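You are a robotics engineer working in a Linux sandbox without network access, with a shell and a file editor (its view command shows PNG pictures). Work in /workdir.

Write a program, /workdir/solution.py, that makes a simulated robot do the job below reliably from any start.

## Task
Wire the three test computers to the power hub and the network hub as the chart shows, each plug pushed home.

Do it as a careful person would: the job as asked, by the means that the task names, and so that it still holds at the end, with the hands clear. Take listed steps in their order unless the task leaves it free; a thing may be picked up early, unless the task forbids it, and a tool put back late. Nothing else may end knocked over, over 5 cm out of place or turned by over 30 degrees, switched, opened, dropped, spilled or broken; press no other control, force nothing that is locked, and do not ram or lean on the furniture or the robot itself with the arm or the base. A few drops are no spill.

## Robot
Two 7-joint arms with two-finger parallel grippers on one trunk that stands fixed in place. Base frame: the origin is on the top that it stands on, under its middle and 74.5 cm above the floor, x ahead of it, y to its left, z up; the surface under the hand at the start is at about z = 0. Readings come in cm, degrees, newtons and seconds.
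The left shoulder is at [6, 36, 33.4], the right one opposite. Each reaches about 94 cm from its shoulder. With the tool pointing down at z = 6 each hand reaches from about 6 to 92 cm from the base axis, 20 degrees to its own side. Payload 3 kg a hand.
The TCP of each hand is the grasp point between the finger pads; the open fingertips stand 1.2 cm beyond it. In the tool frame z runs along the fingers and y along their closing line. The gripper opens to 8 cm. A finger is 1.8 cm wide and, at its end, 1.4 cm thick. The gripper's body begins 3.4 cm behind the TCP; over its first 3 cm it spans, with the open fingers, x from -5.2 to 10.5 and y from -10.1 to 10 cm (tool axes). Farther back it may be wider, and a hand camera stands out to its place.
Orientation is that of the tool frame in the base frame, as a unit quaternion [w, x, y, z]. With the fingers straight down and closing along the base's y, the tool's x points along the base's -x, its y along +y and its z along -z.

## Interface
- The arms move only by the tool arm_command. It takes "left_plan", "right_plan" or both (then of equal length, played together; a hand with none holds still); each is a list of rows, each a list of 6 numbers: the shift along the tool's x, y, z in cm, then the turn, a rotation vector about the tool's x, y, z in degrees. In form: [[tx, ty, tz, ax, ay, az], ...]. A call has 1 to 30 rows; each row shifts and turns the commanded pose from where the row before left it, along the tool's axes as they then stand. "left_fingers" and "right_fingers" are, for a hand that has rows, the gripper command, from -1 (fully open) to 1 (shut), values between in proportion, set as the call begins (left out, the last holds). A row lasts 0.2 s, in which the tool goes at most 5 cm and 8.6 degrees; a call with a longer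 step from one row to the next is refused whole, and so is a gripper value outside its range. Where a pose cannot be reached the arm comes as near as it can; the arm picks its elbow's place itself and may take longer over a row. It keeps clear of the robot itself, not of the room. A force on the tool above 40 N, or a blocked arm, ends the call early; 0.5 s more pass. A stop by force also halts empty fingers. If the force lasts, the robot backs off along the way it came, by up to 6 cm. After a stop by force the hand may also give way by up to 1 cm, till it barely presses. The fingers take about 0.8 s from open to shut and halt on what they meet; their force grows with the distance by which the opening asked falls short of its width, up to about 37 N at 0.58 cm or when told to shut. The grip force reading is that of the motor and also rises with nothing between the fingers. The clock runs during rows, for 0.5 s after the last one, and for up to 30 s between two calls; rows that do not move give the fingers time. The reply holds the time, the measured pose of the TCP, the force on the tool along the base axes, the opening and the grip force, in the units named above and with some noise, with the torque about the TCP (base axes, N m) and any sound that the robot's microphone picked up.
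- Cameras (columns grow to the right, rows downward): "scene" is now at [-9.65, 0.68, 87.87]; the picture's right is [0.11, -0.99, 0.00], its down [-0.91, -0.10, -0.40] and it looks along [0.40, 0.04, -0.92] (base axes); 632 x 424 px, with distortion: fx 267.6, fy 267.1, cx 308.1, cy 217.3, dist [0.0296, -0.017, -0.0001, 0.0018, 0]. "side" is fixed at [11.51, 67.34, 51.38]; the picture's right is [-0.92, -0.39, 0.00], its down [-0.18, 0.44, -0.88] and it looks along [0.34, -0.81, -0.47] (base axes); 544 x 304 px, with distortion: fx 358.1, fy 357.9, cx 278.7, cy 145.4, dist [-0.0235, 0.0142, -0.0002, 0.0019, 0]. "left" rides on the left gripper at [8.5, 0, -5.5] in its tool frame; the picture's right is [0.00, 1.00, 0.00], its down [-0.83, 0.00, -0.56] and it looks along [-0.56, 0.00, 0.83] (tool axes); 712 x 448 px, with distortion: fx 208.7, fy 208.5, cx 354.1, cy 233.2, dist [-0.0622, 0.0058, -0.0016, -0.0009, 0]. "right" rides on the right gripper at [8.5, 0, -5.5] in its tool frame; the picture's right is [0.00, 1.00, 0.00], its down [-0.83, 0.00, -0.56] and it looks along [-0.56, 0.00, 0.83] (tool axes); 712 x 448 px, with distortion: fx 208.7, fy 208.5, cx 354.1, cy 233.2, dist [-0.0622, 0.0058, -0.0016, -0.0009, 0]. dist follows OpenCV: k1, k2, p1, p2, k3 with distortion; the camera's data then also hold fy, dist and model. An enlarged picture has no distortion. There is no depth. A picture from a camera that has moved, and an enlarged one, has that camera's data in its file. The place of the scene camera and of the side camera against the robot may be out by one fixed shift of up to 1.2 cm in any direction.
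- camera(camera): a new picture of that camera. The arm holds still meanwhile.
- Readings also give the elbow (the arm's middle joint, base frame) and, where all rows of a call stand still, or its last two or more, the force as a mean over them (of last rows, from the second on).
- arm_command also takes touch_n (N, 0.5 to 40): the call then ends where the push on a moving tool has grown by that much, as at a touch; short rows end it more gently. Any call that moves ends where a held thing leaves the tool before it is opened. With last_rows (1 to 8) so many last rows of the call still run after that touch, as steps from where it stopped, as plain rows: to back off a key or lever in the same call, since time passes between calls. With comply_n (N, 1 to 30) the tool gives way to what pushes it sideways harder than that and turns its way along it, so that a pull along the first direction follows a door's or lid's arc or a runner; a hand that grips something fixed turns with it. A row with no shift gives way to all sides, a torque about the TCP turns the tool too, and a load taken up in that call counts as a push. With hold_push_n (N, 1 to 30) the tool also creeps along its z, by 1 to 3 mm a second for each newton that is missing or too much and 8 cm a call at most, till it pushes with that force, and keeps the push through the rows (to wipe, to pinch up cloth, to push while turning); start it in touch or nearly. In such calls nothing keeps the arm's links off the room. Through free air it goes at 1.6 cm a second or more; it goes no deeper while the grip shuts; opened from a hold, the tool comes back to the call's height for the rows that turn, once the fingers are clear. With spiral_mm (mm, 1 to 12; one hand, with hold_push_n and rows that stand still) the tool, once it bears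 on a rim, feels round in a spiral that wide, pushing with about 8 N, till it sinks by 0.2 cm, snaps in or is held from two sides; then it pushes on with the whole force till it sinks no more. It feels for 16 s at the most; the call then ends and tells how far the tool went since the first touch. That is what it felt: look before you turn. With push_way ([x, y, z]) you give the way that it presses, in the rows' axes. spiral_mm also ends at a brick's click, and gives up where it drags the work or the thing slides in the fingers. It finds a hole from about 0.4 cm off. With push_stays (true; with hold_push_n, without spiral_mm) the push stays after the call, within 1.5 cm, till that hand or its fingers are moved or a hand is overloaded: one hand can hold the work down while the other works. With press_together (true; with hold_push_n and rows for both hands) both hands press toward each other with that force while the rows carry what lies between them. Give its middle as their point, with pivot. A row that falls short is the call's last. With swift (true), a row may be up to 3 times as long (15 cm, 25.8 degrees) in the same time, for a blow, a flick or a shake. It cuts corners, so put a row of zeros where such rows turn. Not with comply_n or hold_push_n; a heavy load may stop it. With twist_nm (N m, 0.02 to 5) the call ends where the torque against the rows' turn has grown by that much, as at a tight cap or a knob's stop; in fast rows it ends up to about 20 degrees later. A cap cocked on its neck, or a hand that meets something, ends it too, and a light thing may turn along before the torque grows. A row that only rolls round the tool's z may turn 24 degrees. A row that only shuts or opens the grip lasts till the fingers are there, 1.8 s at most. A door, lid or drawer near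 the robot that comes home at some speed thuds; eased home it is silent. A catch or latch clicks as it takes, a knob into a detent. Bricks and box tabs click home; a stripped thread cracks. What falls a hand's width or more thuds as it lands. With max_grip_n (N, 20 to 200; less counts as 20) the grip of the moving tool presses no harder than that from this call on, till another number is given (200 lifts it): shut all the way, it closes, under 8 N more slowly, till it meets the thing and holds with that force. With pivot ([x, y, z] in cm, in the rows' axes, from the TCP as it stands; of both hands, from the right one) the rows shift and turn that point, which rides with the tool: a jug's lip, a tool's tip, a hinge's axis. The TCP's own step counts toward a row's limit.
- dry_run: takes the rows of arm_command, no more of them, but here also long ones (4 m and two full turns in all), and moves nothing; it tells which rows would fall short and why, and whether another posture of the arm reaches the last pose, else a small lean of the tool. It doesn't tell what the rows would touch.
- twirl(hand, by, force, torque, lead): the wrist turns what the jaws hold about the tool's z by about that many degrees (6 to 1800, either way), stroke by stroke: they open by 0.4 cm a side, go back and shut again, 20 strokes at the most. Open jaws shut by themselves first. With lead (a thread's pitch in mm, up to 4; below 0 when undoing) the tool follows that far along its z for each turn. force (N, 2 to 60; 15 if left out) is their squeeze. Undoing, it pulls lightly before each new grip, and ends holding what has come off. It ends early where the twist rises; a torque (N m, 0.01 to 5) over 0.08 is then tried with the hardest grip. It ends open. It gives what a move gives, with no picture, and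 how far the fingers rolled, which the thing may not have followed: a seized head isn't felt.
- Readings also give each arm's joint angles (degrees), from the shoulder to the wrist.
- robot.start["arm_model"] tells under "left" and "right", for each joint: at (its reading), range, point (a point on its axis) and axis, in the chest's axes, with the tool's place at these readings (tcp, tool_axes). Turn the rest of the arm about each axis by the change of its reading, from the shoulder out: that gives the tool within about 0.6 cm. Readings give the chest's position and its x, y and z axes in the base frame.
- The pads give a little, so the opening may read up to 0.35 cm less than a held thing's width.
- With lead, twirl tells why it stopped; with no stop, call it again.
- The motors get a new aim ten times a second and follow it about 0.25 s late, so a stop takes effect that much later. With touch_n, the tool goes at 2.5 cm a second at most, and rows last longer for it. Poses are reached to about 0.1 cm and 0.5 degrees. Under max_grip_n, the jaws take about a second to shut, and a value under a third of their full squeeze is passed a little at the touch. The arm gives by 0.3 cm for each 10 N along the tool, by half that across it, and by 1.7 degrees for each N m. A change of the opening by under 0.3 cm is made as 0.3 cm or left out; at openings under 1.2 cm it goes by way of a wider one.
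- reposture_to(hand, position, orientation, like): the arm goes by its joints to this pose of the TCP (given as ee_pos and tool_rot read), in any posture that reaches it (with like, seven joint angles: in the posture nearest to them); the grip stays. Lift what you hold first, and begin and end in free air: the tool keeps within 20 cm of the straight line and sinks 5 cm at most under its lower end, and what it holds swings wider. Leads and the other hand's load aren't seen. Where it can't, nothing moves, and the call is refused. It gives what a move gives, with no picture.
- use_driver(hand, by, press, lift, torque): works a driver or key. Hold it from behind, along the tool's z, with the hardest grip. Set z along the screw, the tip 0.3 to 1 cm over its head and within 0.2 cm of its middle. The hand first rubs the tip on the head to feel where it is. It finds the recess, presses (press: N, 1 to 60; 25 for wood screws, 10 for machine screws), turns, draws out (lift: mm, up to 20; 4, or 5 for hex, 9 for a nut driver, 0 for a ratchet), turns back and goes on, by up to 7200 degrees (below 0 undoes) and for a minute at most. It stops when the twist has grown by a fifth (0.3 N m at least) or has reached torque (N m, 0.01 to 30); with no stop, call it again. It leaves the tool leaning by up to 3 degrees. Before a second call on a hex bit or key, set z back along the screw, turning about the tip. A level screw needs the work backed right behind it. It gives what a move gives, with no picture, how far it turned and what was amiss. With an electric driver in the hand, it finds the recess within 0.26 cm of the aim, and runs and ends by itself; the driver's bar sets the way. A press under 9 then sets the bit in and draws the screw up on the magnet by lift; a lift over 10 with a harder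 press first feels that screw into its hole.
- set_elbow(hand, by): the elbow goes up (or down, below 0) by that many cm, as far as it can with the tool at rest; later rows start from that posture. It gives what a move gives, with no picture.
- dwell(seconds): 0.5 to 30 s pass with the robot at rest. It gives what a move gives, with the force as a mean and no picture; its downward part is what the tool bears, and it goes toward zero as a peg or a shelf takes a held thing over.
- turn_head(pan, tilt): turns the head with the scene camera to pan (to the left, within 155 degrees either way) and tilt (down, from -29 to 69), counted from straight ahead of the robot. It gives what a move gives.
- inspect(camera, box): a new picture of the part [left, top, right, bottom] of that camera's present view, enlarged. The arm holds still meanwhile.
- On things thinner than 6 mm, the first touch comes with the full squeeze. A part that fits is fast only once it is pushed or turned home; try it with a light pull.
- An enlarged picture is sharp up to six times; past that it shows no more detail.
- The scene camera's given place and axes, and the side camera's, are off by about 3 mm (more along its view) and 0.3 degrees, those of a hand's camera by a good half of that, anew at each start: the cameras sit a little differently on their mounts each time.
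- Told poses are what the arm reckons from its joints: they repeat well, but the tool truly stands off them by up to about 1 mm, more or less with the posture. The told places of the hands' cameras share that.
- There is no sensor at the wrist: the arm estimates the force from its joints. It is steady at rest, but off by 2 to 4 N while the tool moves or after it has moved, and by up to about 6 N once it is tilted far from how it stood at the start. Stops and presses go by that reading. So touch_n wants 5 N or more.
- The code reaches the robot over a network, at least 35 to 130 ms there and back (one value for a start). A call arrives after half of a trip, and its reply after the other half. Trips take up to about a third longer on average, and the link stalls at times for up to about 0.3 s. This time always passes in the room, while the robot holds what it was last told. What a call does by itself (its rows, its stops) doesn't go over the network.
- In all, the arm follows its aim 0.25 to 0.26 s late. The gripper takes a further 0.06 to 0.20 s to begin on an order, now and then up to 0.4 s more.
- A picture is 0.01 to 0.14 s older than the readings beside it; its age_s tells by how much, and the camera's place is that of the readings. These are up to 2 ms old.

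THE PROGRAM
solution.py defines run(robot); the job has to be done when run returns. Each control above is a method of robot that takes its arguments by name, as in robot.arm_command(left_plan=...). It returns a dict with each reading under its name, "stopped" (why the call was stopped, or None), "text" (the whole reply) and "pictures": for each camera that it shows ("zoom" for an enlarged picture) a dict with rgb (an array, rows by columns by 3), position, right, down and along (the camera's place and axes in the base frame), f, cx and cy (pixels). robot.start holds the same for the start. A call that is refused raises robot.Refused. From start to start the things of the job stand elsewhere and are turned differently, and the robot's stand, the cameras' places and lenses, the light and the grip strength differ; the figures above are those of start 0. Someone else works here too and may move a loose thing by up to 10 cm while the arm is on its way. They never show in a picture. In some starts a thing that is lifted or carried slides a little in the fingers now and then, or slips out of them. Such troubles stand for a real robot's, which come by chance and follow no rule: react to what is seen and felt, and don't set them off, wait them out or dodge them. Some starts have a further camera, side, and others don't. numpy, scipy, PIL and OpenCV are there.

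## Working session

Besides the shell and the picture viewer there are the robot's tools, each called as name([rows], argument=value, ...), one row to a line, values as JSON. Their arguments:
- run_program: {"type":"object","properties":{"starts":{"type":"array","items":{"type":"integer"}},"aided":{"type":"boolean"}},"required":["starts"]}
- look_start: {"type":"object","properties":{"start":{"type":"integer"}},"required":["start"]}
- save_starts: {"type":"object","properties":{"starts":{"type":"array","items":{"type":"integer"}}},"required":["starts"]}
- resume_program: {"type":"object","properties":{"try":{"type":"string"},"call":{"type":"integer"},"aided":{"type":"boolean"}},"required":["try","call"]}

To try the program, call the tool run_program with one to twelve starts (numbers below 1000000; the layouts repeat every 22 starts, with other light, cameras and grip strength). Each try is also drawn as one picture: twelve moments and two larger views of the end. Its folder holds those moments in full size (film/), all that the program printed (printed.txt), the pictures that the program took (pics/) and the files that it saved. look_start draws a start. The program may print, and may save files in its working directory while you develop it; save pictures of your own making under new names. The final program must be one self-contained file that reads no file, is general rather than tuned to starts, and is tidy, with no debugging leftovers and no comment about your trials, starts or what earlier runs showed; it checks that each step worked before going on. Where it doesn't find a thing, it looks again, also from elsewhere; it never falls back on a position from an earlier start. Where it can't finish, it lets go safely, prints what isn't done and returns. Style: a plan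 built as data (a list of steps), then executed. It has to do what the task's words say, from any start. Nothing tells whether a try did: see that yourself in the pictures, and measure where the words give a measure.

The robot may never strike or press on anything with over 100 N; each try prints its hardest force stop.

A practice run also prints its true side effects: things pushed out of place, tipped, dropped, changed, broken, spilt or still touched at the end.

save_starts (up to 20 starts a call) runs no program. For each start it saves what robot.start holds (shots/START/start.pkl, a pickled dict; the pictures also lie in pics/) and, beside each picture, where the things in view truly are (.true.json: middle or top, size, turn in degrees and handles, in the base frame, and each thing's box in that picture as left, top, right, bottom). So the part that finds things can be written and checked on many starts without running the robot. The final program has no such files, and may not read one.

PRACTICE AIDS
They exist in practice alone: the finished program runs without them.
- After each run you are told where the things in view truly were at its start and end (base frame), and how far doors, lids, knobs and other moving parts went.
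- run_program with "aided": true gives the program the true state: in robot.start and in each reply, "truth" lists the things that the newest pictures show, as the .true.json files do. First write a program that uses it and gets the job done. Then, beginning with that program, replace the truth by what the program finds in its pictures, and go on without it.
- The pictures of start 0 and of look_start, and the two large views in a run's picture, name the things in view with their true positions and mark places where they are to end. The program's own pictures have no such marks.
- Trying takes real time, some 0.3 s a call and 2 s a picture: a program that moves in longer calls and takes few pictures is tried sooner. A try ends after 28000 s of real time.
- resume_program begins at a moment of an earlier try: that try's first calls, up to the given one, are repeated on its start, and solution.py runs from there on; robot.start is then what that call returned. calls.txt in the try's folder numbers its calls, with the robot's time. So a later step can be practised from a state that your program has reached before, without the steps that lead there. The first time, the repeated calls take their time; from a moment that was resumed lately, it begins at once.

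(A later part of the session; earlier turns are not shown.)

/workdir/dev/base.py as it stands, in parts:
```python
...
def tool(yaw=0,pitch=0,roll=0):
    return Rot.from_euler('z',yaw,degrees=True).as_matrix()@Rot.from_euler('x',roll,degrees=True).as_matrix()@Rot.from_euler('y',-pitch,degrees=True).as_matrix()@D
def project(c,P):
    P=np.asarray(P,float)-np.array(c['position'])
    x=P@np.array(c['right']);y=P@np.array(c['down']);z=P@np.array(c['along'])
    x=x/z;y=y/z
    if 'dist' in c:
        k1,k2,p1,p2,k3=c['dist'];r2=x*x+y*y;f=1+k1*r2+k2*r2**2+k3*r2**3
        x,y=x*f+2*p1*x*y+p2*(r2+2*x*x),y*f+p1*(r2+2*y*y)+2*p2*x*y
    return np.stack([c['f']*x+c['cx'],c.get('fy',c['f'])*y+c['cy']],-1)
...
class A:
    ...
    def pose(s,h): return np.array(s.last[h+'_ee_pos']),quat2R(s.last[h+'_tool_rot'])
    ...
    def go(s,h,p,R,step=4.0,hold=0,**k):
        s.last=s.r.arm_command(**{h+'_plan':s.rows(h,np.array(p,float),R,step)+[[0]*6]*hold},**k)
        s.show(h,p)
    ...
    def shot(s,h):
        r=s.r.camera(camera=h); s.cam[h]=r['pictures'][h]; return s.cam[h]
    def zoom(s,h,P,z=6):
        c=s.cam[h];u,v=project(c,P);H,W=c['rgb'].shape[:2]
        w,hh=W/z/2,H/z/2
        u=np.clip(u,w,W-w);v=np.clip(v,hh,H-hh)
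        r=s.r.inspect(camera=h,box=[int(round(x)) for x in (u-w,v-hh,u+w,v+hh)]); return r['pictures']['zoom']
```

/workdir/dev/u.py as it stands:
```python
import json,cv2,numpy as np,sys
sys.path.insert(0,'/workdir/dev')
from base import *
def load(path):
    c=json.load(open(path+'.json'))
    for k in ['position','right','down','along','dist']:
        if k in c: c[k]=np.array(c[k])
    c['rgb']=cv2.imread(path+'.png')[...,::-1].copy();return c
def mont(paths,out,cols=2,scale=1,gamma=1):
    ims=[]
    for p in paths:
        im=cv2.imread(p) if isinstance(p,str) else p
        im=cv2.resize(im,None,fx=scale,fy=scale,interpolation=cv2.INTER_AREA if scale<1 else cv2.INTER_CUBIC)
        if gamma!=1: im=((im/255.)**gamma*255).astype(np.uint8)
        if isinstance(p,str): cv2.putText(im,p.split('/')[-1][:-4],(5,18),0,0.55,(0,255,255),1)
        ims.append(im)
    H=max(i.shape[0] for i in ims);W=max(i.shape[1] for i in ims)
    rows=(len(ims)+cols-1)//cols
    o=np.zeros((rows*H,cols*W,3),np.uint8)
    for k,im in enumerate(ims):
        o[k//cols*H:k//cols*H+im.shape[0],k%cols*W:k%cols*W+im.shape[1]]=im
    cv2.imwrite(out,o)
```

run_program(starts=[0])

```text
start 0: the program ran to its end; ended at 46 s after 59 calls; force stops 0; side effects: none; picture: runs/006_start0/film.png
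truly, at the start (base frame, cm): power lead middle [22.8, 20.4, 0.3]; flat power plug middle [32.9, 19.6, 0.5], turned -108.0 degrees; round power plug middle [31.5, 15.2, 0.6], turned -108.0 degrees; power lead middle [21.8, 5.9, 0.3]; flat power plug middle [32.1, 8.2, 0.5], turned -85.0 degrees; round power plug middle [31.1, 4.7, 0.6], turned -81.0 degrees; power lead middle [24.3, -2.3, 0.3]; flat power plug middle [33.9, -0.8, 0.5], turned -91.0 degrees; round power plug middle [34.3, -4.4, 0.6], turned -91.0 degrees; red patch lead middle [22.7, -23.2, 0.3]; red patch plug middle [32.1, -19.0, 0.6], turned -79.0 degrees; red patch plug middle [33.0, -23.5, 0.6], turned -79.0 degrees; yellow patch lead middle [24.0, -30.2, 0.3]; yellow patch plug middle [34.0, -27.5, 0.6], turned -88.0 degrees; yellow patch plug middle [34.1, -32.1, 0.6], turned -88.0 degrees; blue patch lead middle [23.2, -9.1, 0.3]
truly, at the end (base frame, cm): power lead middle [22.8, 20.4, 0.3]; flat power plug middle [32.9, 19.6, 0.5], turned -108.0 degrees; round power plug middle [31.5, 15.2, 0.6], turned -108.0 degrees; power lead middle [21.8, 5.9, 0.3]; flat power plug middle [32.1, 8.2, 0.5], turned -85.0 degrees; round power plug middle [31.1, 4.7, 0.6], turned -81.0 degrees; power lead middle [24.3, -2.3, 0.3]; flat power plug middle [33.9, -0.8, 0.5], turned -91.0 degrees; round power plug middle [34.3, -4.4, 0.6], turned -91.0 degrees; red patch lead middle [22.7, -23.2, 0.3]; red patch plug middle [32.1, -19.0, 0.6], turned -79.0 degrees; red patch plug middle [33.0, -23.5, 0.6], turned -79.0 degrees; yellow patch lead middle [24.0, -30.2, 0.3]; yellow patch plug middle [34.0, -27.5, 0.6], turned -88.0 degrees; yellow patch plug middle [34.1, -32.1, 0.6], turned -88.0 degrees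; blue patch lead middle [23.2, -9.1, 0.3]
.5, 0.91] 8.01
[0, 0, 0, 0, 0, 0] 3 {'right_fingers': -1.0} 38.7 [ 35.97 -10.07  12.02] [ 0.11  0.   -0.11] [-0.8, 1.4, 1.2] [-0.87, 1.6, 1.26] 8.01
[0, 0, 0, 0, 0, 0] 3 {'right_fingers': 0.0} 40.8 [ 35.97 -10.07  12.01] [ 0.11  0.   -0.11] [-1.0, 1.5, 1.3] [-0.85, 1.6, 1.23] 4.0
[0, 0, 0, 0, 0, 0] 3 {'right_fingers': 0.625} 42.8 [ 35.97 -10.07  12.01] [ 0.11  0.   -0.11] [-0.9, 1.6, 1.3] [-0.84, 1.59, 1.23] 1.5
[0, 0, 0, 0, 0, 0] 3 {'right_fingers': 1.0} 44.5 [ 35.97 -10.07  12.01] [ 0.11  0.   -0.11] [-0.9, 1.5, 1.3] [-0.83, 1.57, 1.24] 0.0
[26.4, -41.5, 1.4] right hand would fall short: row 1, 2 (row 1: joint 4 at its end (1 is at the shoulder); short by 14.5 cm and 12.0 degrees; another posture of the arm reaches the last pose) ['stopped', 'text', 'right hand would fall short', 'pictures']
[27, -46.4, 1.4] right hand would fall short: row 1, 2 (row 1: joint 4 at its end (1 is at the shoulder); short by 17.1 cm and 2.0 degrees; another posture of the arm reaches the last pose) ['stopped', 'text', 'right hand would fall short', 'pictures']
[24, -26.5, 1.4] right hand would fall short: row 1, 2 (row 1: joint 4 at its end (1 is at the shoulder); short by 5.9 cm and 4.0 degrees; another posture of the arm reaches the last pose) ['stopped', 'text', 'right hand would fall short', 'pictures']
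[22, -36, 1.4] right hand would fall short: row 1, 2 (row 1: joint 4 at its end (1 is at the shoulder); short by 14.3 cm and 0.0 degrees; no clear posture reaches the last pose from here) ['stopped', 'text', 'right hand would fall short', 'pictures']
[22, -36, 1.4] right hand would fall short: row 1, 2 (row 1: the arm would meet the robot's body; short by 7.7 cm and 5.0 degrees; no clear posture reaches the last pose from here; it does with the tool turned by [0.0, 15.0, 0.0] degrees about the base axes) ['stopped', 'text', 'right hand would fall short', 'pictures']
[22.6, 16.9, 1.4] every row is in reach ['stopped', 'text', 'every row is in reach', 'pictures']
[39.6, 25.5, 1.4] right hand would fall short: row 1 (row 1: the arm would meet the other arm; short by 3.9 cm and 1.0 degrees; another posture of the arm reaches the last pose) ['stopped', 'text', 'right hand would fall short', 'pictures']
[45, 10.5, 1.4] every row is in reach ['stopped', 'text', 'every row is in reach', 'pictures']
[20, 0, 1.4] every row is in reach ['stopped', 'text', 'every row is in reach', 'pictures']
[15, 0, 1.4] every row is in reach ['stopped', 'text', 'every row is in reach', 'pictures']
```

```bash
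cd /workdir; head -40 runs/006_start0/printed.txt | cut -c1-220; python3 - <<'E'
import sys,glob;sys.path.insert(0,'dev')
from u import *
z=sorted(glob.glob('runs/006_start0/pics/*zoom.png'))
mont(z[:6],'tmp/a.png',2,gamma=0.75)
E
```

```text
2.0 left [40 35 35] [39.93, 34.98, 34.99] [0.001, 0.0, 1.0, -0.002] F [0.1, 0.3, 0.6] T [-0.07, -0.22, 0.11] w 8.01 0.1 [9.3, -39.2, -6.8, 152.0, -4.5, 66.9, 5.7] None []
4.4 right [ 36 -10  12] [35.96, -10.04, 12.02] [0.002, 0.001, 1.0, 0.001] F [0.5, 0.4, 2.5] T [0.24, 0.04, -0.08] w 8.01 0.0 [16.4, 0.3, 24.4, 157.1, -0.4, 22.4, 41.4] None []
[0, 0, 0, 0, 0, 0] 1 {} 5.2 [ 35.95 -10.04  12.01] [ 0.11 -0.23 -0.23] [0.5, 0.5, 2.5] [0.44, 0.49, 2.47] 8.01
[0, 0, 0, 0, 0, 0] 1 {} 6.1 [ 35.96 -10.04  12.01] [ 0.11 -0.23 -0.23] [0.4, 0.5, 2.4] [0.45, 0.48, 2.47] 8.01
[0, 0, 0, 0, 0, 0] 1 {} 6.9 [ 35.96 -10.04  12.01] [ 0.11 -0.23 -0.23] [0.6, 0.5, 2.4] [0.45, 0.48, 2.47] 8.01
[0, 0, 0, 0, 0, 0] 1 {} 7.7 [ 35.96 -10.04  12.01] [ 0.11 -0.23 -0.23] [0.5, 0.5, 2.3] [0.47, 0.49, 2.45] 8.01
[0, 0, 0, 0, 0, 0] 5 {} 9.4 [ 35.96 -10.03  12.01] [ 0.11 -0.23 -0.23] [0.4, 0.5, 2.5] [0.47, 0.47, 2.48] 8.01
10.5 right None [35.96, -10.03, 12.01] [0.002, 0.002, 1.0, 0.001] F [0.5, 0.6, 2.4] T [0.22, 0.04, -0.07] w 8.01 0.0 [16.4, 0.3, 24.4, 157.1, -0.4, 22.4, 41.3] None []
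11.6 right None [35.96, -10.04, 12.01] [0.002, 0.002, 1.0, 0.001] F [0.6, 0.5, 2.4] T [0.24, 0.06, -0.08] w 8.01 0.0 [16.4, 0.3, 24.4, 157.1, -0.4, 22.4, 41.3] None []
taken None [ 27.46 -10.    17.52] ['stopped', 'text', 'taken', 'pictures']
taken None [ 27.46 -10.    17.52] ['stopped', 'text', 'taken', 'pictures']
[0, 0.05, 0, 0, 0, 0] 1 {} 12.9 [ 35.96 -10.03  12.01] [ 0.11 -0.23 -0.23] [0.6, 0.7, 2.4] None 8.01
[0, 0.05, 0, 0, 0, 0] 1 {} 13.8 [35.95 -9.92 12.  ] [ 0.11 -0.23 -0.23] [0.3, 0.5, 2.1] None 8.01
[0, 0.05, 0, 0, 0, 0] 1 {} 14.6 [35.94 -9.93 12.  ] [ 0.11 -0.23 -0.23] [0.3, 0.5, 2.1] None 8.01
[0, 0.05, 0, 0, 0, 0] 1 {} 15.5 [36.01 -9.86 11.99] [ 0.11 -0.23 -0.23] [0.3, -0.1, 0.2] None 8.01
[0, 0.05, 0, 0, 0, 0] 1 {} 16.3 [36.   -9.77 12.01] [ 0.11 -0.23 -0.23] [0.7, -0.8, 1.2] None 8.01
[0, -0.05, 0, 0, 0, 0] 1 {} 17.1 [36.   -9.87 11.99] [ 0.11 -0.23 -0.23] [-0.8, 1.0, 0.2] None 8.01
[0, -0.05, 0, 0, 0, 0] 1 {} 18.0 [36.   -9.86 11.99] [ 0.11 -0.23 -0.23] [-0.7, 0.9, 0.1] None 8.01
[0, -0.05, 0, 0, 0, 0] 1 {} 18.8 [36.01 -9.96 11.99] [ 0.11 -0.23 -0.23] [-1.7, -0.1, 0.7] None 8.01
[0, -0.05, 0, 0, 0, 0] 1 {} 19.6 [36.01 -9.95 12.  ] [ 0.11 -0.23 -0.23] [-1.7, 0.0, 0.8] None 8.01
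[0, -0.05, 0, 0, 0, 0] 1 {} 20.5 [ 36.03 -10.07  11.99] [ 0.11 -0.23 -0.11] [-1.2, 1.8, 0.8] None 8.01
[0, 0, 0.05, 0, 0, 0] 1 {} 21.3 [ 36.03 -10.06  12.  ] [ 0.11 -0.23 -0.23] [-1.2, 2.0, 0.9] None 8.01
[0, 0, 0.05, 0, 0, 0] 1 {} 22.1 [ 36.02 -10.05  11.89] [ 0.11 -0.11 -0.23] [0.2, 1.0, 0.8] None 8.01
[0, 0, 0.05, 0, 0, 0] 1 {} 23.0 [ 36.02 -10.05  11.89] [ 0.11 -0.23 -0.23] [0.3, 1.3, 0.6] None 8.01
[0, 0, -0.05, 0, 0, 0] 1 {} 23.8 [ 36.02 -10.05  11.89] [ 0.11 -0.23 -0.23] [0.3, 1.3, 0.7] None 8.01
[0, 0, -0.05, 0, 0, 0] 1 {} 24.7 [ 36.04 -10.04  11.98] [ 0.11 -0.23 -0.11] [0.0, 1.1, 0.9] None 8.01
[0, 0, -0.05, 0, 0, 0] 1 {} 25.5 [ 36.04 -10.04  11.98] [ 0.11 -0.23 -0.23] [0.1, 1.0, 1.0] None 8.01
[3, 3, -2, 0, 0, 0] 3 {} 26.9 [26.99 -1.05 18.02] [ 0.11 -0.23 -0.23] [0.1, 0.9, -0.4] None 8.01
[-3, -3, 2, 0, 0, 0] 5 {} 28.5 [ 36.   -10.01  12.03] [0.11 0.   0.  ] [-0.4, 2.1, 1.8] [-0.24, 1.86, 1.63] 8.01
[3, 3, -2, 0, 0, 0] 3 {} 29.8 [26.96 -1.02 18.04] [ 0.   -0.11 -0.23] [1.0, 1.3, 1.2] None 8.01
[-3, -3, 2, 0, 0, 0] 5 {} 31.4 [ 35.96 -10.08  12.01] [ 0.11  0.   -0.11] [-1.0, 2.7, 2.9] [-0.53, 2.02, 1.97] 8.01
[3, 3, -2, 0, 0, 0] 3 {} 32.8 [26.98 -1.08 18.  ] [ 0.    0.   -0.11] [0.3, 0.5, -0.8] None 8.01
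[-3, -3, 2, 0, 0, 0] 5 {} 34.4 [ 35.97 -10.04  12.02] [0.11 0.   0.  ] [-0.7, 1.7, 2.0] [0.06, 1.29, 1.67] 8.01
[3, 3, -2, 0, 0, 0] 3 {} 35.8 [26.97 -1.01 18.07] [ 0.    0.   -0.11] [-0.2, -1.2, 0.8] None 8.01
[-3, -3, 2, 0, 0, 0] 5 {} 37.4 [ 35.98 -10.08  12.  ] [ 0.11  0.   -0.11] [-1.0, 1.7, 1.3] [-0.4, 1.5, 0.91] 8.01
[0, 0, 0, 0, 0, 0] 3 {'right_fingers': -1.0} 38.7 [ 35.97 -10.07  12.02] [ 0.11  0.   -0.11] [-0.8, 1.4, 1.2] [-0.87, 1.6, 1.26] 8.01
[0, 0, 0, 0, 0, 0] 3 {'right_fingers': 0.0} 40.8 [ 35.97 -10.07  12.01] [ 0.11  0.   -0.11] [-1.0, 1.5, 1.3] [-0.85, 1.6, 1.23] 4.0
[0, 0, 0, 0, 0, 0] 3 {'right_fingers': 0.625} 42.8 [ 35.97 -10.07  12.01] [ 0.11  0.   -0.11] [-0.9, 1.6, 1.3] [-0.84, 1.59, 1.23] 1.5
[0, 0, 0, 0, 0, 0] 3 {'right_fingers': 1.0} 44.5 [ 35.97 -10.07  12.01] [ 0.11  0.   -0.11] [-0.9, 1.5, 1.3] [-0.83, 1.57, 1.24] 0.0
[26.4, -41.5, 1.4] right hand would fall short: row 1, 2 (row 1: joint 4 at its end (1 is at the shoulder); short by 14.5 cm and 12.0 degrees; another posture of the arm reaches the last pose) ['stopped', 'text', 'right 
```

View /workdir/tmp/a.png

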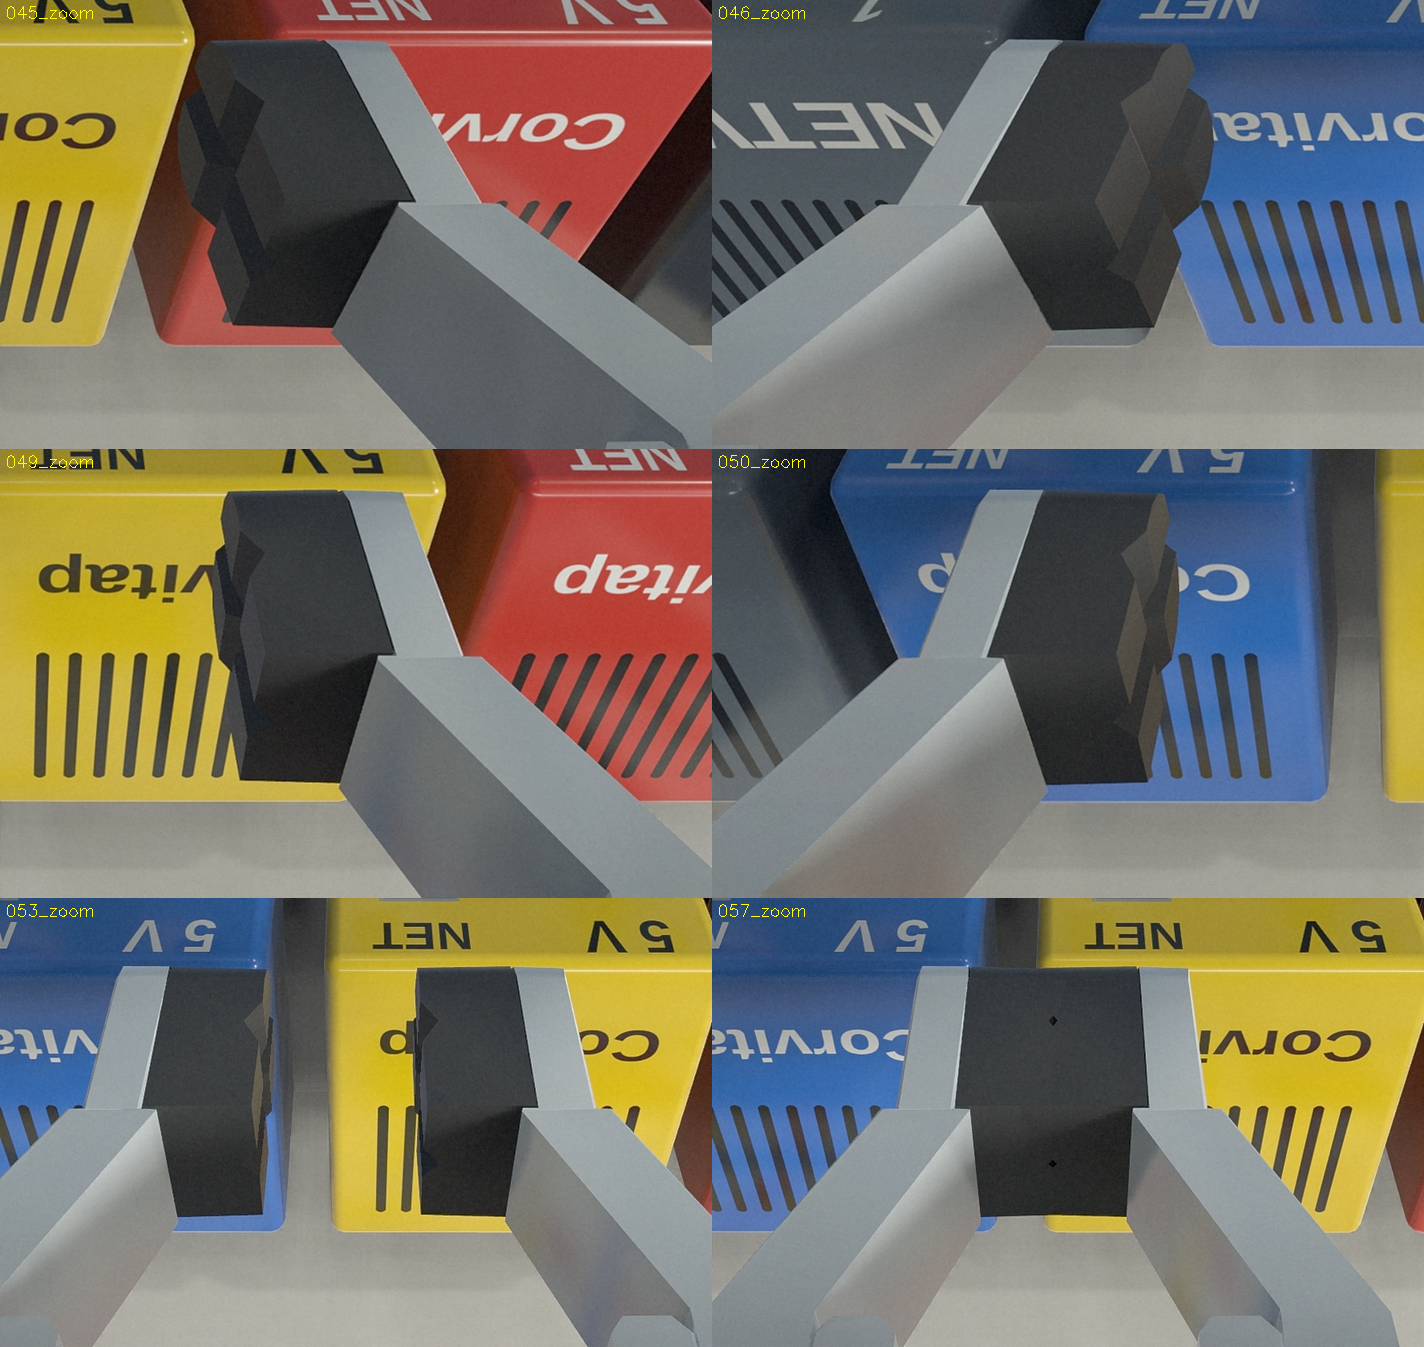

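```bash
cd /workdir; cat > dev/kin.py <<'E'
import pickle,numpy as np,sys
sys.path.insert(0,'/workdir/dev')
from base import *
from scipy.optimize import least_squares
s=pickle.load(open('/workdir/shots/0/start.pkl','rb'))
def fk(h,q):
    m=s['arm_model'][h];R=np.eye(3);t=np.array([0,0,33.38]);pts=[]
    for a,p,qi,q0 in zip(m['axis'],m['point'],q,m['at']):
        a=np.array(a)/np.linalg.norm(a);p=np.array(p);pts.append(R@p+t)
        r=Rot.from_rotvec(a*np.radians(qi-q0)).as_matrix()
        t=t+R@(p-r@p);R=R@r
    return R@np.array(m['tcp'])+t,R@np.array(m['tool_axes']).T,np.array(pts)
def ik(h,p,R,q0,q3=None):
    lo,hi=np.array(s['arm_model'][h]['range']).T
    def res(q):
        a,b,_=fk(h,q)
        return np.r_[a-p,Rot.from_matrix(b@R.T).as_rotvec()*30,0.002*(q-q0)]
    r=least_squares(res,np.clip(q0,lo+1,hi-1),bounds=(lo,hi))
    return r.x,np.linalg.norm(r.fun[:6])
if __name__=='__main__':
    np.set_printoptions(precision=1,suppress=True,linewidth=200)
    print(fk('right',[15.4, 13.6, 10.9, 157.5, -16.3, 9.4, 41.9]))
    q0=np.array([0,10,0,160,0,10,0.])
    for pitch in (0,-10,-20,-30):
      for z in (1.4,5,10,20):
        out=[]
        for r in np.arange(34,10,-1.):
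            q,e=ik('right',np.array([6+r,-36,z]),tool(0,pitch),q0)
            if e>0.1:break
            out=(r,q)
        print(pitch,z,out)
E
python3 dev/kin.py
```

```text
(array([ 39. , -16.8,   4.9]), array([[-1., -0.,  0.],
       [-0.,  1., -0.],
       [-0., -0., -1.]]), array([[  6. , -36. ,  33.4],
       [  6. , -36. ,  33.4],
       [ 13.2, -34. ,  64.1],
       [ 20.3, -30.4,  62.2],
       [ 32.4, -22.7,  25.6],
       [ 32.4, -22.7,  25.6],
       [ 39. , -16.8,  14.9]]))
0 1.4 (np.float64(11.0), array([  41.2,   17.3,  -16.8,  174. ,  154.8,   11.7, -130.2]))
0 5 (np.float64(23.0), array([ 37.4,   5.9, -14.7, 174. ,  80.8,   1.5, -58. ]))
0 10 (np.float64(26.0), array([-56.4, -39.8,  82.5, 174. ,  75.6,  41. , -47.3]))
0 20 (np.float64(25.0), array([-51.5, -81.9,  66.3, 174. ,  65.6,  84.3, -45.9]))
-10 1.4 (np.float64(11.0), array([ 28.8,  17.9,   0.8, 174. , 124.2,   5.6, -95.2]))
-10 5 (np.float64(21.0), array([108.8,  33.6, -78.6, 174. ,  78.3,  38.7, -49. ]))
-10 10 (np.float64(22.0), array([ 56.6, -79.7, -92.8, 174. , -83.9,  85.9,  49.5]))
-10 20 (np.float64(21.0), array([-51.5, -83.9,  64.8, 174. ,  57.1,  93.4, -46. ]))
-20 1.4 (np.float64(15.0), array([ 99. ,  38.9, -60.9, 174. ,  85.1,  46. , -51.6]))
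-20 5 (np.float64(22.0), array([  0. ,   1. ,   0. , 173.3,   0. ,  25.7,   0. ]))
-20 10 (np.float64(18.0), array([ 55. , -93.1, -96.7, 174. , -81.4, 105.3,  51.4]))
-20 20 (np.float64(16.0), array([-55.3, -99. ,  69.9, 174. ,  54.3, 113.5, -54.6]))
-30 1.4 (np.float64(12.0), array([ 92.8,  35.8, -57.9, 174. ,  73.2,  48. , -45.7]))
-30 5 (np.float64(18.0), array([  0. ,   1.3,   0. , 173.4,   0. ,  35.3,   0. ]))
-30 10 (np.float64(14.0), array([-54.2, -93.2,  98.9, 174. ,  75.5, 111.5, -53.2]))
-30 20 (np.float64(13.0), array([-53. , -90.2,  69.4, 174. ,  46.1, 112. , -52.4]))
```

```bash
cd /workdir; cp dev/base.py solution.py; cat >> solution.py <<'E'
def fing(w): return 1-w/4
def hd(a): return np.array([np.cos(np.radians(a)),np.sin(np.radians(a)),0])
def ortho(c,x0,x1,y0,y1,z,res):
    xs=np.arange(x1,x0,-res);ys=np.arange(y1,y0,-res)
    X,Y=np.meshgrid(xs,ys,indexing='ij')
    uv=project(c,np.stack([X,Y,np.full_like(X,z)],-1)).astype(np.float32)
    return cv2.remap(c['rgb'],uv[...,0],uv[...,1],cv2.INTER_LINEAR)
def rig(c):
    o=ortho(c,30,60,-50,25,6.2,0.25)
    hsv=cv2.cvtColor(o,cv2.COLOR_RGB2HSV).astype(int)
    m=(abs(hsv[...,0]-25)<8)&(hsv[...,1]>130)
    m=cv2.morphologyEx(m.astype(np.uint8),cv2.MORPH_CLOSE,np.ones((7,7)));m=cv2.morphologyEx(m,cv2.MORPH_OPEN,np.ones((11,11)))
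    n,l,st,ce=cv2.connectedComponentsWithStats(m)
    k=1+np.argmax(st[1:,4]);return 60-ce[k][1]*.25-3.5,25-ce[k][0]*.25-0.3
def run(robot):
    a=A(robot); log=[]
    def keep(tag,h,c,extra=None):
        c=dict(c);c['rgb']=cv2.imencode('.png',c['rgb'])[1]
        log.append(dict(tag=tag,hand=h,pic=c,pose=a.pose(h) if h!='scene' else None,w=a.last.get(h+'_grip_width'),extra=extra))
    def zoom(tag,h,P,z,extra=None):
        c=dict(robot.start['pictures'][h])
        if h!='scene':
            p,R=a.pose(h);c.update(position=p+R@[8.5,0,-5.5],right=R@[0,1,0],down=R@[-.827,0,-.5626],along=R@[-.5626,0,.827])
        a.cam[h]=c;keep(tag,h,a.zoom(h,P,z),extra)
    xf,y0=rig(robot.start['pictures']['scene'])
    tr=robot.start['truth'];tr=tr['things'] if isinstance(tr,dict) else tr
    plugs={tuple(t['centre']):t for t in tr if 'plug' in t['name']}.values()
    print(xf,y0)
    park={'left':[42,max(y0+45,25),35],'right':[45,min(y0-32,-38),35]}
    for h in park: a.go(h,park[h],tool())
    zoom('chart','scene',[xf+17,y0,13],4)
    for h,side in(('right',-1),('left',1)):
        base=np.array([6,36*side,0])
        if h=='right':
            a.go(h,[xf+3,y0,36],tool(),hold=1)
            zoom('chart',h,[xf+16,y0,10],2)
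        p=np.array([xf-8,y0+11*side,21])
        a.go(h,p,tool(0,-30),hold=1)
        keep('over',h,a.shot(h))
        zoom('over2',h,[xf-14,y0+11*side,0],1.8)
        zoom('fing',h,p,2.2)
        mine=[t for t in plugs if t['centre'][1]*side>(y0)*side and 31<np.linalg.norm(np.array(t['centre'])-base)<70 and xf-t['centre'][0]>6]
        for t in mine[:1]+mine[-1:]:
            yaw=t['yaw']+90
            if abs(yaw)>50: continue
            c=np.array(t['centre'])*[1,1,0]
            a.go(h,c+7*hd(yaw)+[0,0,10],tool(yaw),hold=1,**{h+'_fingers':fing(2.4)})
            zoom('top',h,c,4,t)
            a.go(h,c+[0,0,10],tool(yaw))
            a.go(h,c+[0,0,5],tool(yaw),hold=1)
            zoom('pre',h,c,4,t)
            a.go(h,c+[0,0,11],tool(yaw))
        for dy in ((-18,-8,0) if side<0 else (18,8)):
            if np.linalg.norm(np.array([xf-4,y0+dy,0])-base)>74: continue
            a.go(h,[xf-3,y0+dy,9],tool(),hold=1,**{h+'_fingers':-1})
            zoom('rig',h,[xf,y0+dy,4.1],2.5,dy)
        a.go(h,a.pose(h)[0]+[0,0,20],tool())
        a.go(h,park[h],tool())
    pickle.dump(dict(log=log,xf=xf,y0=y0,truth=tr),open('survey.pkl','wb'))
E
```

```text
(no output)
```

run_program(starts=[0,5,12], aided=true)

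```text
start 0: the program ran to its end; ended at 51 s after 51 calls; force stops 0; side effects: none; picture: runs/007_start0/film.png
truly, at the start (base frame, cm): power lead middle [22.8, 20.4, 0.3]; flat power plug middle [32.9, 19.6, 0.5], turned -108.0 degrees; round power plug middle [31.5, 15.2, 0.6], turned -108.0 degrees; power lead middle [21.8, 5.9, 0.3]; flat power plug middle [32.1, 8.2, 0.5], turned -85.0 degrees; round power plug middle [31.1, 4.7, 0.6], turned -81.0 degrees; power lead middle [24.3, -2.3, 0.3]; flat power plug middle [33.9, -0.8, 0.5], turned -91.0 degrees; round power plug middle [34.3, -4.4, 0.6], turned -91.0 degrees; red patch lead middle [22.7, -23.2, 0.3]; red patch plug middle [32.1, -19.0, 0.6], turned -79.0 degrees; red patch plug middle [33.0, -23.5, 0.6], turned -79.0 degrees; yellow patch lead middle [24.0, -30.2, 0.3]; yellow patch plug middle [34.0, -27.5, 0.6], turned -88.0 degrees; yellow patch plug middle [34.1, -32.1, 0.6], turned -88.0 degrees; blue patch lead middle [23.2, -9.1, 0.3]
truly, at the end (base frame, cm): power lead middle [22.8, 20.4, 0.3]; flat power plug middle [32.9, 19.6, 0.5], turned -108.0 degrees; round power plug middle [31.5, 15.2, 0.6], turned -108.0 degrees; power lead middle [21.8, 5.9, 0.3]; flat power plug middle [32.1, 8.2, 0.5], turned -85.0 degrees; round power plug middle [31.1, 4.7, 0.6], turned -81.0 degrees; power lead middle [24.3, -2.3, 0.3]; flat power plug middle [33.9, -0.8, 0.5], turned -91.0 degrees; round power plug middle [34.3, -4.4, 0.6], turned -91.0 degrees; red patch lead middle [22.7, -23.2, 0.3]; red patch plug middle [32.1, -19.0, 0.6], turned -79.0 degrees; red patch plug middle [33.0, -23.5, 0.6], turned -79.0 degrees; yellow patch lead middle [24.0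, -30.2, 0.3]; yellow patch plug middle [34.0, -27.5, 0.6], turned -88.0 degrees; yellow patch plug middle [34.1, -32.1, 0.6], turned -88.0 degrees; blue patch lead middle [23.2, -9.1, 0.3]
35.03] [0.002, 0.002, 1.0, 0.003] F [0.1, 3.3, 1.1] T [-0.37, 0.14, 0.05] w 7.99 0.1 [-6.5, -28.8, 1.6, 144.7, 1.2, 64.0, -5.5] None []
31.0 left [32.47  3.95 21.  ] [32.5, 3.91, 21.0] [-0.26, 0.001, 0.966, -0.001] F [-1.3, 0.0, 1.8] T [0.02, -0.32, 0.28] w 8.01 0.0 [27.6, 0.6, 14.8, 135.9, 21.2, 68.0, 30.0] None []
33.3 left [39.56 17.44 10.  ] [39.58, 17.53, 10.07] [0.0, 0.154, 0.988, -0.001] F [-1.0, 0.2, 0.5] T [-0.07, -0.27, -0.05] w 2.4 0.0 [20.4, 2.5, 8.2, 159.1, -0.9, 18.4, 11.7] None []
34.5 left [32.9 19.6 10. ] [32.87, 19.64, 9.99] [0.004, 0.156, 0.988, 0.002] F [-0.5, -0.7, 0.3] T [-0.08, -0.06, 0.01] w 2.4 0.1 [22.5, -6.2, 10.0, 171.4, 2.8, 14.4, 11.6] None []
35.7 left [32.9 19.6  5. ] [32.91, 19.53, 4.96] [-0.004, 0.157, 0.988, 0.002] F [-1.3, -1.0, 2.1] T [-0.11, -0.41, -0.03] w 2.4 0.0 [22.6, 7.9, 5.4, 168.7, -12.4, 4.2, 22.2] None []
36.9 left [32.9 19.6 11. ] [32.82, 19.67, 11.03] [0.0, 0.157, 0.988, -0.004] F [1.2, 0.1, -0.4] T [-0.15, -0.02, 0.0] w 2.4 0.1 [21.8, -9.1, 11.5, 171.6, 7.4, 17.2, 8.0] None []
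39.2 left [41.3  -4.52 10.  ] [41.33, -4.54, 9.87] [0.002, 0.009, 1.0, 0.003] F [-1.3, 0.7, 1.1] T [-0.21, -0.29, -0.01] w 2.4 0.1 [33.0, 21.7, 15.1, 129.5, -11.7, 30.1, 56.3] None []
40.4 left [34.3 -4.4 10. ] [34.29, -4.38, 10.03] [-0.001, 0.009, 1.0, 0.0] F [-1.6, 0.3, 0.7] T [-0.13, -0.29, 0.24] w 2.4 0.0 [36.2, 16.2, 17.4, 138.6, -10.6, 26.3, 61.6] None []
41.6 left [34.3 -4.4  5. ] [34.27, -4.41, 5.0] [-0.001, 0.009, 1.0, 0.0] F [-0.4, 0.4, 1.8] T [-0.17, -0.24, 0.08] w 2.4 0.0 [39.1, 24.0, 13.5, 137.1, -15.7, 20.3, 65.3] None []
42.8 left [34.3 -4.4 11. ] [34.3, -4.39, 11.05] [-0.001, 0.009, 1.0, -0.001] F [0.0, -0.6, 0.3] T [-0.08, -0.05, 0.01] w 2.4 0.3 [35.7, 14.7, 18.1, 138.7, -9.6, 27.6, 60.8] None []
44.4 left [37.47 10.95  9.  ] [37.43, 11.01, 8.99] [0.002, -0.002, 1.0, 0.001] F [-2.8, -0.9, 0.7] T [0.01, -0.56, 0.06] w 8.01 0.0 [23.5, 7.0, 13.7, 155.7, -6.2, 17.4, 43.2] None []
46.0 left [37.47  0.95  9.  ] [37.53, 0.87, 9.03] [0.002, 0.002, 1.0, -0.001] F [0.0, 1.2, 1.5] T [-0.18, -0.05, 0.03] w 8.01 0.1 [31.6, 15.0, 15.0, 142.7, -10.2, 22.9, 55.3] None []
47.8 left [37.53  0.87 29.03] [37.5, 0.88, 29.0] [0.0, 0.002, 1.0, 0.001] F [-0.8, -1.1, -0.7] T [-0.07, -0.12, 0.02] w 8.01 0.0 [29.3, -10.5, 18.4, 136.5, 4.0, 53.7, 44.8] None []
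50.6 left [42.   37.95 35.  ] [41.89, 38.04, 34.9] [-0.001, -0.002, 1.0, -0.002] F [-0.7, -1.7, 1.6] T [0.24, -0.28, -0.02] w 8.01 0.1 [10.8, -35.5, -12.7, 149.1, -7.9, 66.1, 3.8] None []

start 5: the program ran to its end; ended at 48 s after 51 calls; force stops 0; side effects: none; picture: runs/007_start5/film.png
truly, at the start (base frame, cm): power lead middle [13.8, 12.0, 0.3]; flat power plug middle [22.6, 16.9, 0.5], turned -74.0 degrees; round power plug middle [23.9, 12.5, 0.6], turned -74.0 degrees; power lead middle [25.5, 14.4, 0.5]; flat power plug middle [35.5, 14.1, 0.5], turned -107.0 degrees; round power plug middle [34.2, 9.7, 0.6], turned -107.0 degrees; power lead middle [23.0, 3.5, 0.3]; flat power plug middle [32.9, 1.7, 0.5], turned -113.0 degrees; round power plug middle [31.1, -2.6, 0.6], turned -113.0 degrees; red patch lead middle [15.3, -9.7, 0.3]; red patch plug middle [25.2, -6.9, 0.6], turned -88.0 degrees; red patch plug middle [25.4, -11.5, 0.6], turned -88.0 degrees; yellow patch lead middle [28.4, -27.4, 1.7]; yellow patch plug middle [37.3, -31.1, 0.7], turned -134.0 degrees; yellow patch plug middle [35.8, -34.4, 0.8], turned -44.0 degrees; blue patch lead middle [25.2, -22.0, 0.4]
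truly, at the end (base frame, cm): power lead middle [13.8, 12.0, 0.3]; flat power plug middle [22.6, 16.9, 0.5], turned -74.0 degrees; round power plug middle [23.9, 12.5, 0.6], turned -74.0 degrees; power lead middle [25.5, 14.4, 0.5]; flat power plug middle [35.5, 14.1, 0.5], turned -107.0 degrees; round power plug middle [34.2, 9.7, 0.6], turned -107.0 degrees; power lead middle [23.0, 3.5, 0.3]; flat power plug middle [32.9, 1.7, 0.5], turned -113.0 degrees; round power plug middle [31.1, -2.6, 0.6], turned -113.0 degrees; red patch lead middle [15.3, -9.7, 0.3]; red patch plug middle [25.2, -6.9, 0.6], turned -88.0 degrees; red patch plug middle [25.4, -11.5, 0.6], turned -88.0 degrees; yellow patch lead middle [28.4, -27.4, 1.7]; yellow patch plug middle [37.3, -31.1, 0.7], turned -134.0 degrees; yellow patch plug middle [35.8, -34.4, 0.8], turned -44.0 degrees; blue patch lead middle [25.2, -22.0, 0.4]
, 0.002, 1.0, -0.001] F [-0.3, 0.4, 0.0] T [0.04, 0.02, 0.07] w 8.0 0.1 [-0.8, -28.5, -4.3, 144.2, -2.4, 64.3, -3.4] None []
29.7 left [33.78  3.21 21.  ] [33.67, 3.28, 20.95] [-0.257, 0.001, 0.966, 0.001] F [-0.5, 1.6, -0.5] T [0.03, 0.1, -0.21] w 8.0 0.2 [28.5, 2.6, 13.6, 133.4, 20.3, 68.3, 30.5] None []
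31.7 left [42.19 12.05 10.  ] [42.19, 11.97, 10.0] [-0.001, 0.146, 0.989, -0.003] F [0.2, 1.3, 0.9] T [-0.02, -0.04, -0.02] w 2.46 0.0 [25.1, 8.7, 7.8, 149.8, -2.5, 21.5, 18.4] None []
32.7 left [35.5 14.1 10. ] [35.55, 14.23, 10.01] [0.001, 0.149, 0.989, 0.002] F [1.0, -0.4, -0.6] T [0.16, 0.15, -0.21] w 2.46 0.1 [26.6, 0.6, 9.6, 162.1, -1.3, 17.3, 20.2] None []
33.9 left [35.5 14.1  5. ] [35.43, 14.06, 4.95] [-0.001, 0.15, 0.989, 0.003] F [-1.2, -1.6, -0.7] T [-0.02, 0.03, -0.05] w 2.46 0.0 [28.7, 12.1, 5.6, 160.1, -10.1, 8.2, 26.9] None []
34.9 left [35.5 14.1 11. ] [35.5, 14.17, 11.07] [0.001, 0.146, 0.989, -0.003] F [-0.2, 0.1, 0.3] T [-0.08, 0.0, -0.1] w 2.46 0.0 [23.9, -1.7, 12.9, 162.4, 2.0, 19.1, 18.2] None []
36.9 left [32.2  -6.66 10.  ] [32.2, -6.68, 9.96] [0.002, -0.018, 1.0, 0.001] F [0.2, -0.8, -0.9] T [0.12, 0.07, -0.17] w 2.46 0.0 [44.2, 16.9, 13.2, 137.1, -9.0, 26.7, 67.1] None []
38.0 left [25.2 -6.9 10. ] [25.23, -6.81, 10.0] [-0.001, -0.018, 1.0, 0.001] F [0.5, -0.9, 0.7] T [0.17, -0.08, -0.03] w 2.46 0.0 [48.7, 13.3, 15.8, 143.1, -8.5, 24.5, 74.0] None []
39.1 left [25.2 -6.9  5. ] [25.14, -6.96, 4.98] [-0.001, -0.018, 1.0, -0.003] F [-0.4, 0.4, -1.3] T [-0.18, -0.07, -0.24] w 2.46 0.0 [51.6, 21.6, 11.9, 141.7, -13.9, 17.4, 78.0] None []
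40.1 left [25.2 -6.9 11. ] [25.31, -6.92, 11.05] [0.001, -0.018, 1.0, 0.001] F [-1.2, 2.0, -0.8] T [-0.24, -0.19, -0.16] w 2.46 0.1 [48.2, 11.7, 16.5, 143.1, -7.9, 25.9, 73.5] None []
42.1 left [38.78 10.21  9.  ] [38.77, 10.11, 8.91] [-0.002, 0.001, 1.0, 0.0] F [-1.1, -2.5, 0.5] T [0.39, -0.14, -0.18] w 8.0 0.0 [28.9, 8.8, 8.6, 152.6, -3.7, 18.9, 40.8] None []
43.7 left [38.78  0.21  9.  ] [38.77, 0.23, 9.06] [-0.002, 0.0, 1.0, 0.001] F [-0.3, 1.1, 0.1] T [-0.25, 0.17, -0.2] w 8.0 0.0 [36.4, 16.2, 10.1, 140.0, -6.7, 24.3, 52.2] None []
45.4 left [38.77  0.23 29.06] [38.72, 0.25, 29.11] [0.002, 0.0, 1.0, -0.002] F [-0.7, 0.1, -1.8] T [-0.11, -0.05, -0.29] w 8.0 0.0 [34.4, -8.3, 12.9, 134.4, 2.3, 53.4, 45.8] None []
48.1 left [42.   37.21 35.  ] [42.07, 37.19, 35.02] [0.003, 0.001, 1.0, -0.001] F [-0.9, -1.3, 0.3] T [0.37, -0.18, -0.35] w 8.0 0.1 [16.7, -36.2, -16.7, 148.9, -10.6, 66.1, 7.3] None []

start 12: the program ran to its end; ended at 42 s after 39 calls; force stops 0; side effects: none; picture: runs/007_start12/film.png
truly, at the start (base frame, cm): power lead middle [29.2, -11.4, 0.4]; flat power plug middle [36.6, -5.1, 0.5], turned -67.0 degrees; round power plug middle [39.5, -9.3, 0.6], turned -68.0 degrees; power lead middle [25.0, -14.4, 0.3]; flat power plug middle [34.7, -16.9, 0.5], turned -118.0 degrees; round power plug middle [32.7, -21.0, 0.6], turned -117.0 degrees; power lead middle [30.6, -26.2, 0.3]; flat power plug middle [40.5, -24.6, 0.5], turned -94.0 degrees; round power plug middle [40.2, -29.2, 0.6], turned -94.0 degrees; red patch lead middle [30.8, -47.3, 0.3]; red patch plug middle [41.1, -46.0, 0.6], turned -96.0 degrees; red patch plug middle [40.6, -50.5, 0.6], turned -96.0 degrees; yellow patch lead middle [17.1, -49.5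, 0.3]; yellow patch plug middle [26.9, -46.4, 0.6], turned -86.0 degrees; yellow patch plug middle [27.3, -51.0, 0.6], turned -86.0 degrees; blue patch lead middle [23.3, -34.0, 0.3]
truly, at the end (base frame, cm): power lead middle [29.2, -11.4, 0.4]; flat power plug middle [36.6, -5.1, 0.5], turned -67.0 degrees; round power plug middle [39.5, -9.3, 0.6], turned -68.0 degrees; power lead middle [25.0, -14.4, 0.3]; flat power plug middle [34.7, -16.9, 0.5], turned -118.0 degrees; round power plug middle [32.7, -21.0, 0.6], turned -117.0 degrees; power lead middle [30.6, -26.2, 0.3]; flat power plug middle [40.5, -24.6, 0.5], turned -94.0 degrees; round power plug middle [40.2, -29.2, 0.6], turned -94.0 degrees; red patch lead middle [30.8, -47.3, 0.3]; red patch plug middle [41.1, -46.0, 0.6], turned -96.0 degrees; red patch plug middle [40.6, -50.5, 0.6], turned -96.0 degrees; yellow patch lead middle [17.1, -49.5, 0.3]; yellow patch plug middle [26.9, -46.4, 0.6], turned -86.0 degrees; yellow patch plug middle [27.3, -51.0, 0.6], turned -86.0 degrees; blue patch lead middle [23.3, -34.0, 0.3]
6] T [-0.13, -0.12, -0.08] w 8.0 0.0 [-17.8, -13.2, -16.4, 130.1, -4.1, 62.9, -32.1] None []
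21.5 left [ 37.53 -20.4   21.  ] [37.45, -20.52, 21.02] [-0.257, 0.001, 0.966, 0.001] F [-1.3, 0.4, -3.1] T [0.08, -0.19, 0.04] w 8.0 0.1 [43.6, 35.6, 13.5, 86.2, 16.8, 77.1, 49.4] None []
23.8 left [43.04 -2.36 10.  ] [42.97, -2.27, 10.02] [-0.001, -0.202, 0.979, -0.001] F [0.7, 1.7, -1.6] T [-0.19, -0.02, -0.23] w 2.36 0.1 [49.0, 20.0, -2.9, 131.0, 2.6, 29.0, 67.3] None []
24.9 left [36.6 -5.1 10. ] [36.6, -5.12, 9.95] [-0.002, -0.199, 0.98, -0.001] F [0.3, 1.3, -0.3] T [-0.04, 0.06, -0.21] w 2.36 0.3 [54.7, 17.8, -1.3, 134.9, 1.2, 27.3, 75.3] None []
26.1 left [36.6 -5.1  5. ] [36.6, -5.11, 5.05] [0.002, -0.199, 0.98, 0.001] F [-0.6, -0.8, 0.9] T [0.18, -0.09, -0.01] w 2.36 0.1 [54.8, 25.0, -1.3, 133.7, 1.0, 21.4, 75.6] None []
27.4 left [36.6 -5.1 11. ] [36.62, -5.09, 11.02] [0.002, -0.199, 0.98, 0.001] F [0.2, 0.7, 1.3] T [-0.08, -0.11, -0.22] w 2.36 0.2 [55.0, 16.3, -1.6, 135.0, 0.5, 28.8, 75.9] None []
29.6 left [ 38.94 -24.18  10.  ] [38.94, -24.21, 9.99] [-0.006, 0.234, 0.972, -0.001] F [-0.1, -1.4, -1.5] T [0.19, -0.03, -0.23] w 2.36 0.1 [53.5, 41.2, 9.0, 94.0, -7.5, 45.8, 38.4] None []
30.7 left [ 32.7 -21.   10. ] [32.71, -20.94, 9.99] [0.004, 0.233, 0.973, -0.001] F [-0.3, 0.0, -0.5] T [0.13, -0.21, -0.04] w 2.36 0.0 [56.0, 32.5, 9.2, 109.7, -8.6, 38.0, 43.7] None []
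31.9 left [ 32.7 -21.    5. ] [32.69, -21.03, 4.99] [-0.001, 0.233, 0.973, 0.0] F [-1.0, 0.6, -1.1] T [-0.08, -0.23, -0.04] w 2.36 0.0 [56.5, 38.7, 8.5, 107.9, -9.4, 34.1, 44.1] None []
33.0 left [ 32.7 -21.   11. ] [32.68, -20.96, 10.95] [-0.001, 0.233, 0.973, 0.0] F [-0.3, 1.1, -0.3] T [-0.03, -0.27, 0.03] w 2.36 0.0 [55.5, 31.6, 9.8, 109.4, -8.0, 39.7, 43.2] None []
34.6 left [ 42.53 -13.4    9.  ] [42.55, -13.48, 9.03] [-0.001, 0.002, 1.0, -0.001] F [-1.6, 0.1, -0.5] T [-0.11, -0.29, -0.04] w 8.0 0.1 [50.2, 31.6, 3.3, 112.7, -2.7, 35.9, 55.0] None []
36.1 left [ 42.53 -23.4    9.  ] [42.5, -23.38, 9.0] [0.004, -0.002, 1.0, 0.003] F [-0.2, -0.5, 0.5] T [0.28, -0.18, -0.1] w 8.0 0.2 [55.7, 43.4, 3.3, 91.1, -3.9, 45.6, 61.0] None []
37.9 left [ 42.5  -23.38  29.  ] [42.58, -23.34, 29.04] [-0.003, 0.002, 1.0, -0.001] F [-0.9, 0.0, 0.2] T [0.17, -0.09, -0.02] w 8.0 0.0 [54.4, 28.7, 4.9, 84.4, -2.2, 67.1, 59.2] None []
41.9 left [42 25 35] [42.01, 25.0, 34.82] [0.001, -0.001, 1.0, 0.0] F [-2.4, -0.3, 0.5] T [-0.08, -0.33, 0.12] w 8.0 0.0 [34.4, -32.5, -15.7, 146.8, -9.3, 65.0, 25.1] None []
```

```bash
cd /workdir; ls runs runs/*start12; df -h . | tail -1
```

```text
runs:
003_start0
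004_start0
005_start0
006_start0
007_start0
007_start12
007_start5

runs/007_start12:
calls.txt
film
film.png
pics
printed.txt
solution.py
survey.pkl
/dev/vda        252G  1.7G   80G   3% /
```

```bash
cd /workdir; cat >> dev/u.py <<'E'
import pickle,glob
def survey(i):
    f=sorted(glob.glob(f'/workdir/runs/*_start{i}/survey.pkl'))[-1]
    s=pickle.load(open(f,'rb'))
    for e in s['log']: e['pic']['rgb']=cv2.imdecode(e['pic']['rgb'],1)
    return s
E
python3 - <<'E'
import sys,glob;sys.path.insert(0,'dev')
from u import *
s=survey(5)
mont([e['pic']['rgb'][...,::-1] for e in s['log'] if e['hand']!='left' or e['tag']=='over2'][:15],'tmp/a.png',3,scale=0.9)
print([e['tag'] for e in s['log']])
E
```

```text
['chart', 'chart', 'over', 'over2', 'fing', 'top', 'pre', 'top', 'pre', 'rig', 'rig', 'rig', 'over', 'over2', 'fing', 'top', 'pre', 'top', 'pre', 'rig', 'rig']
```

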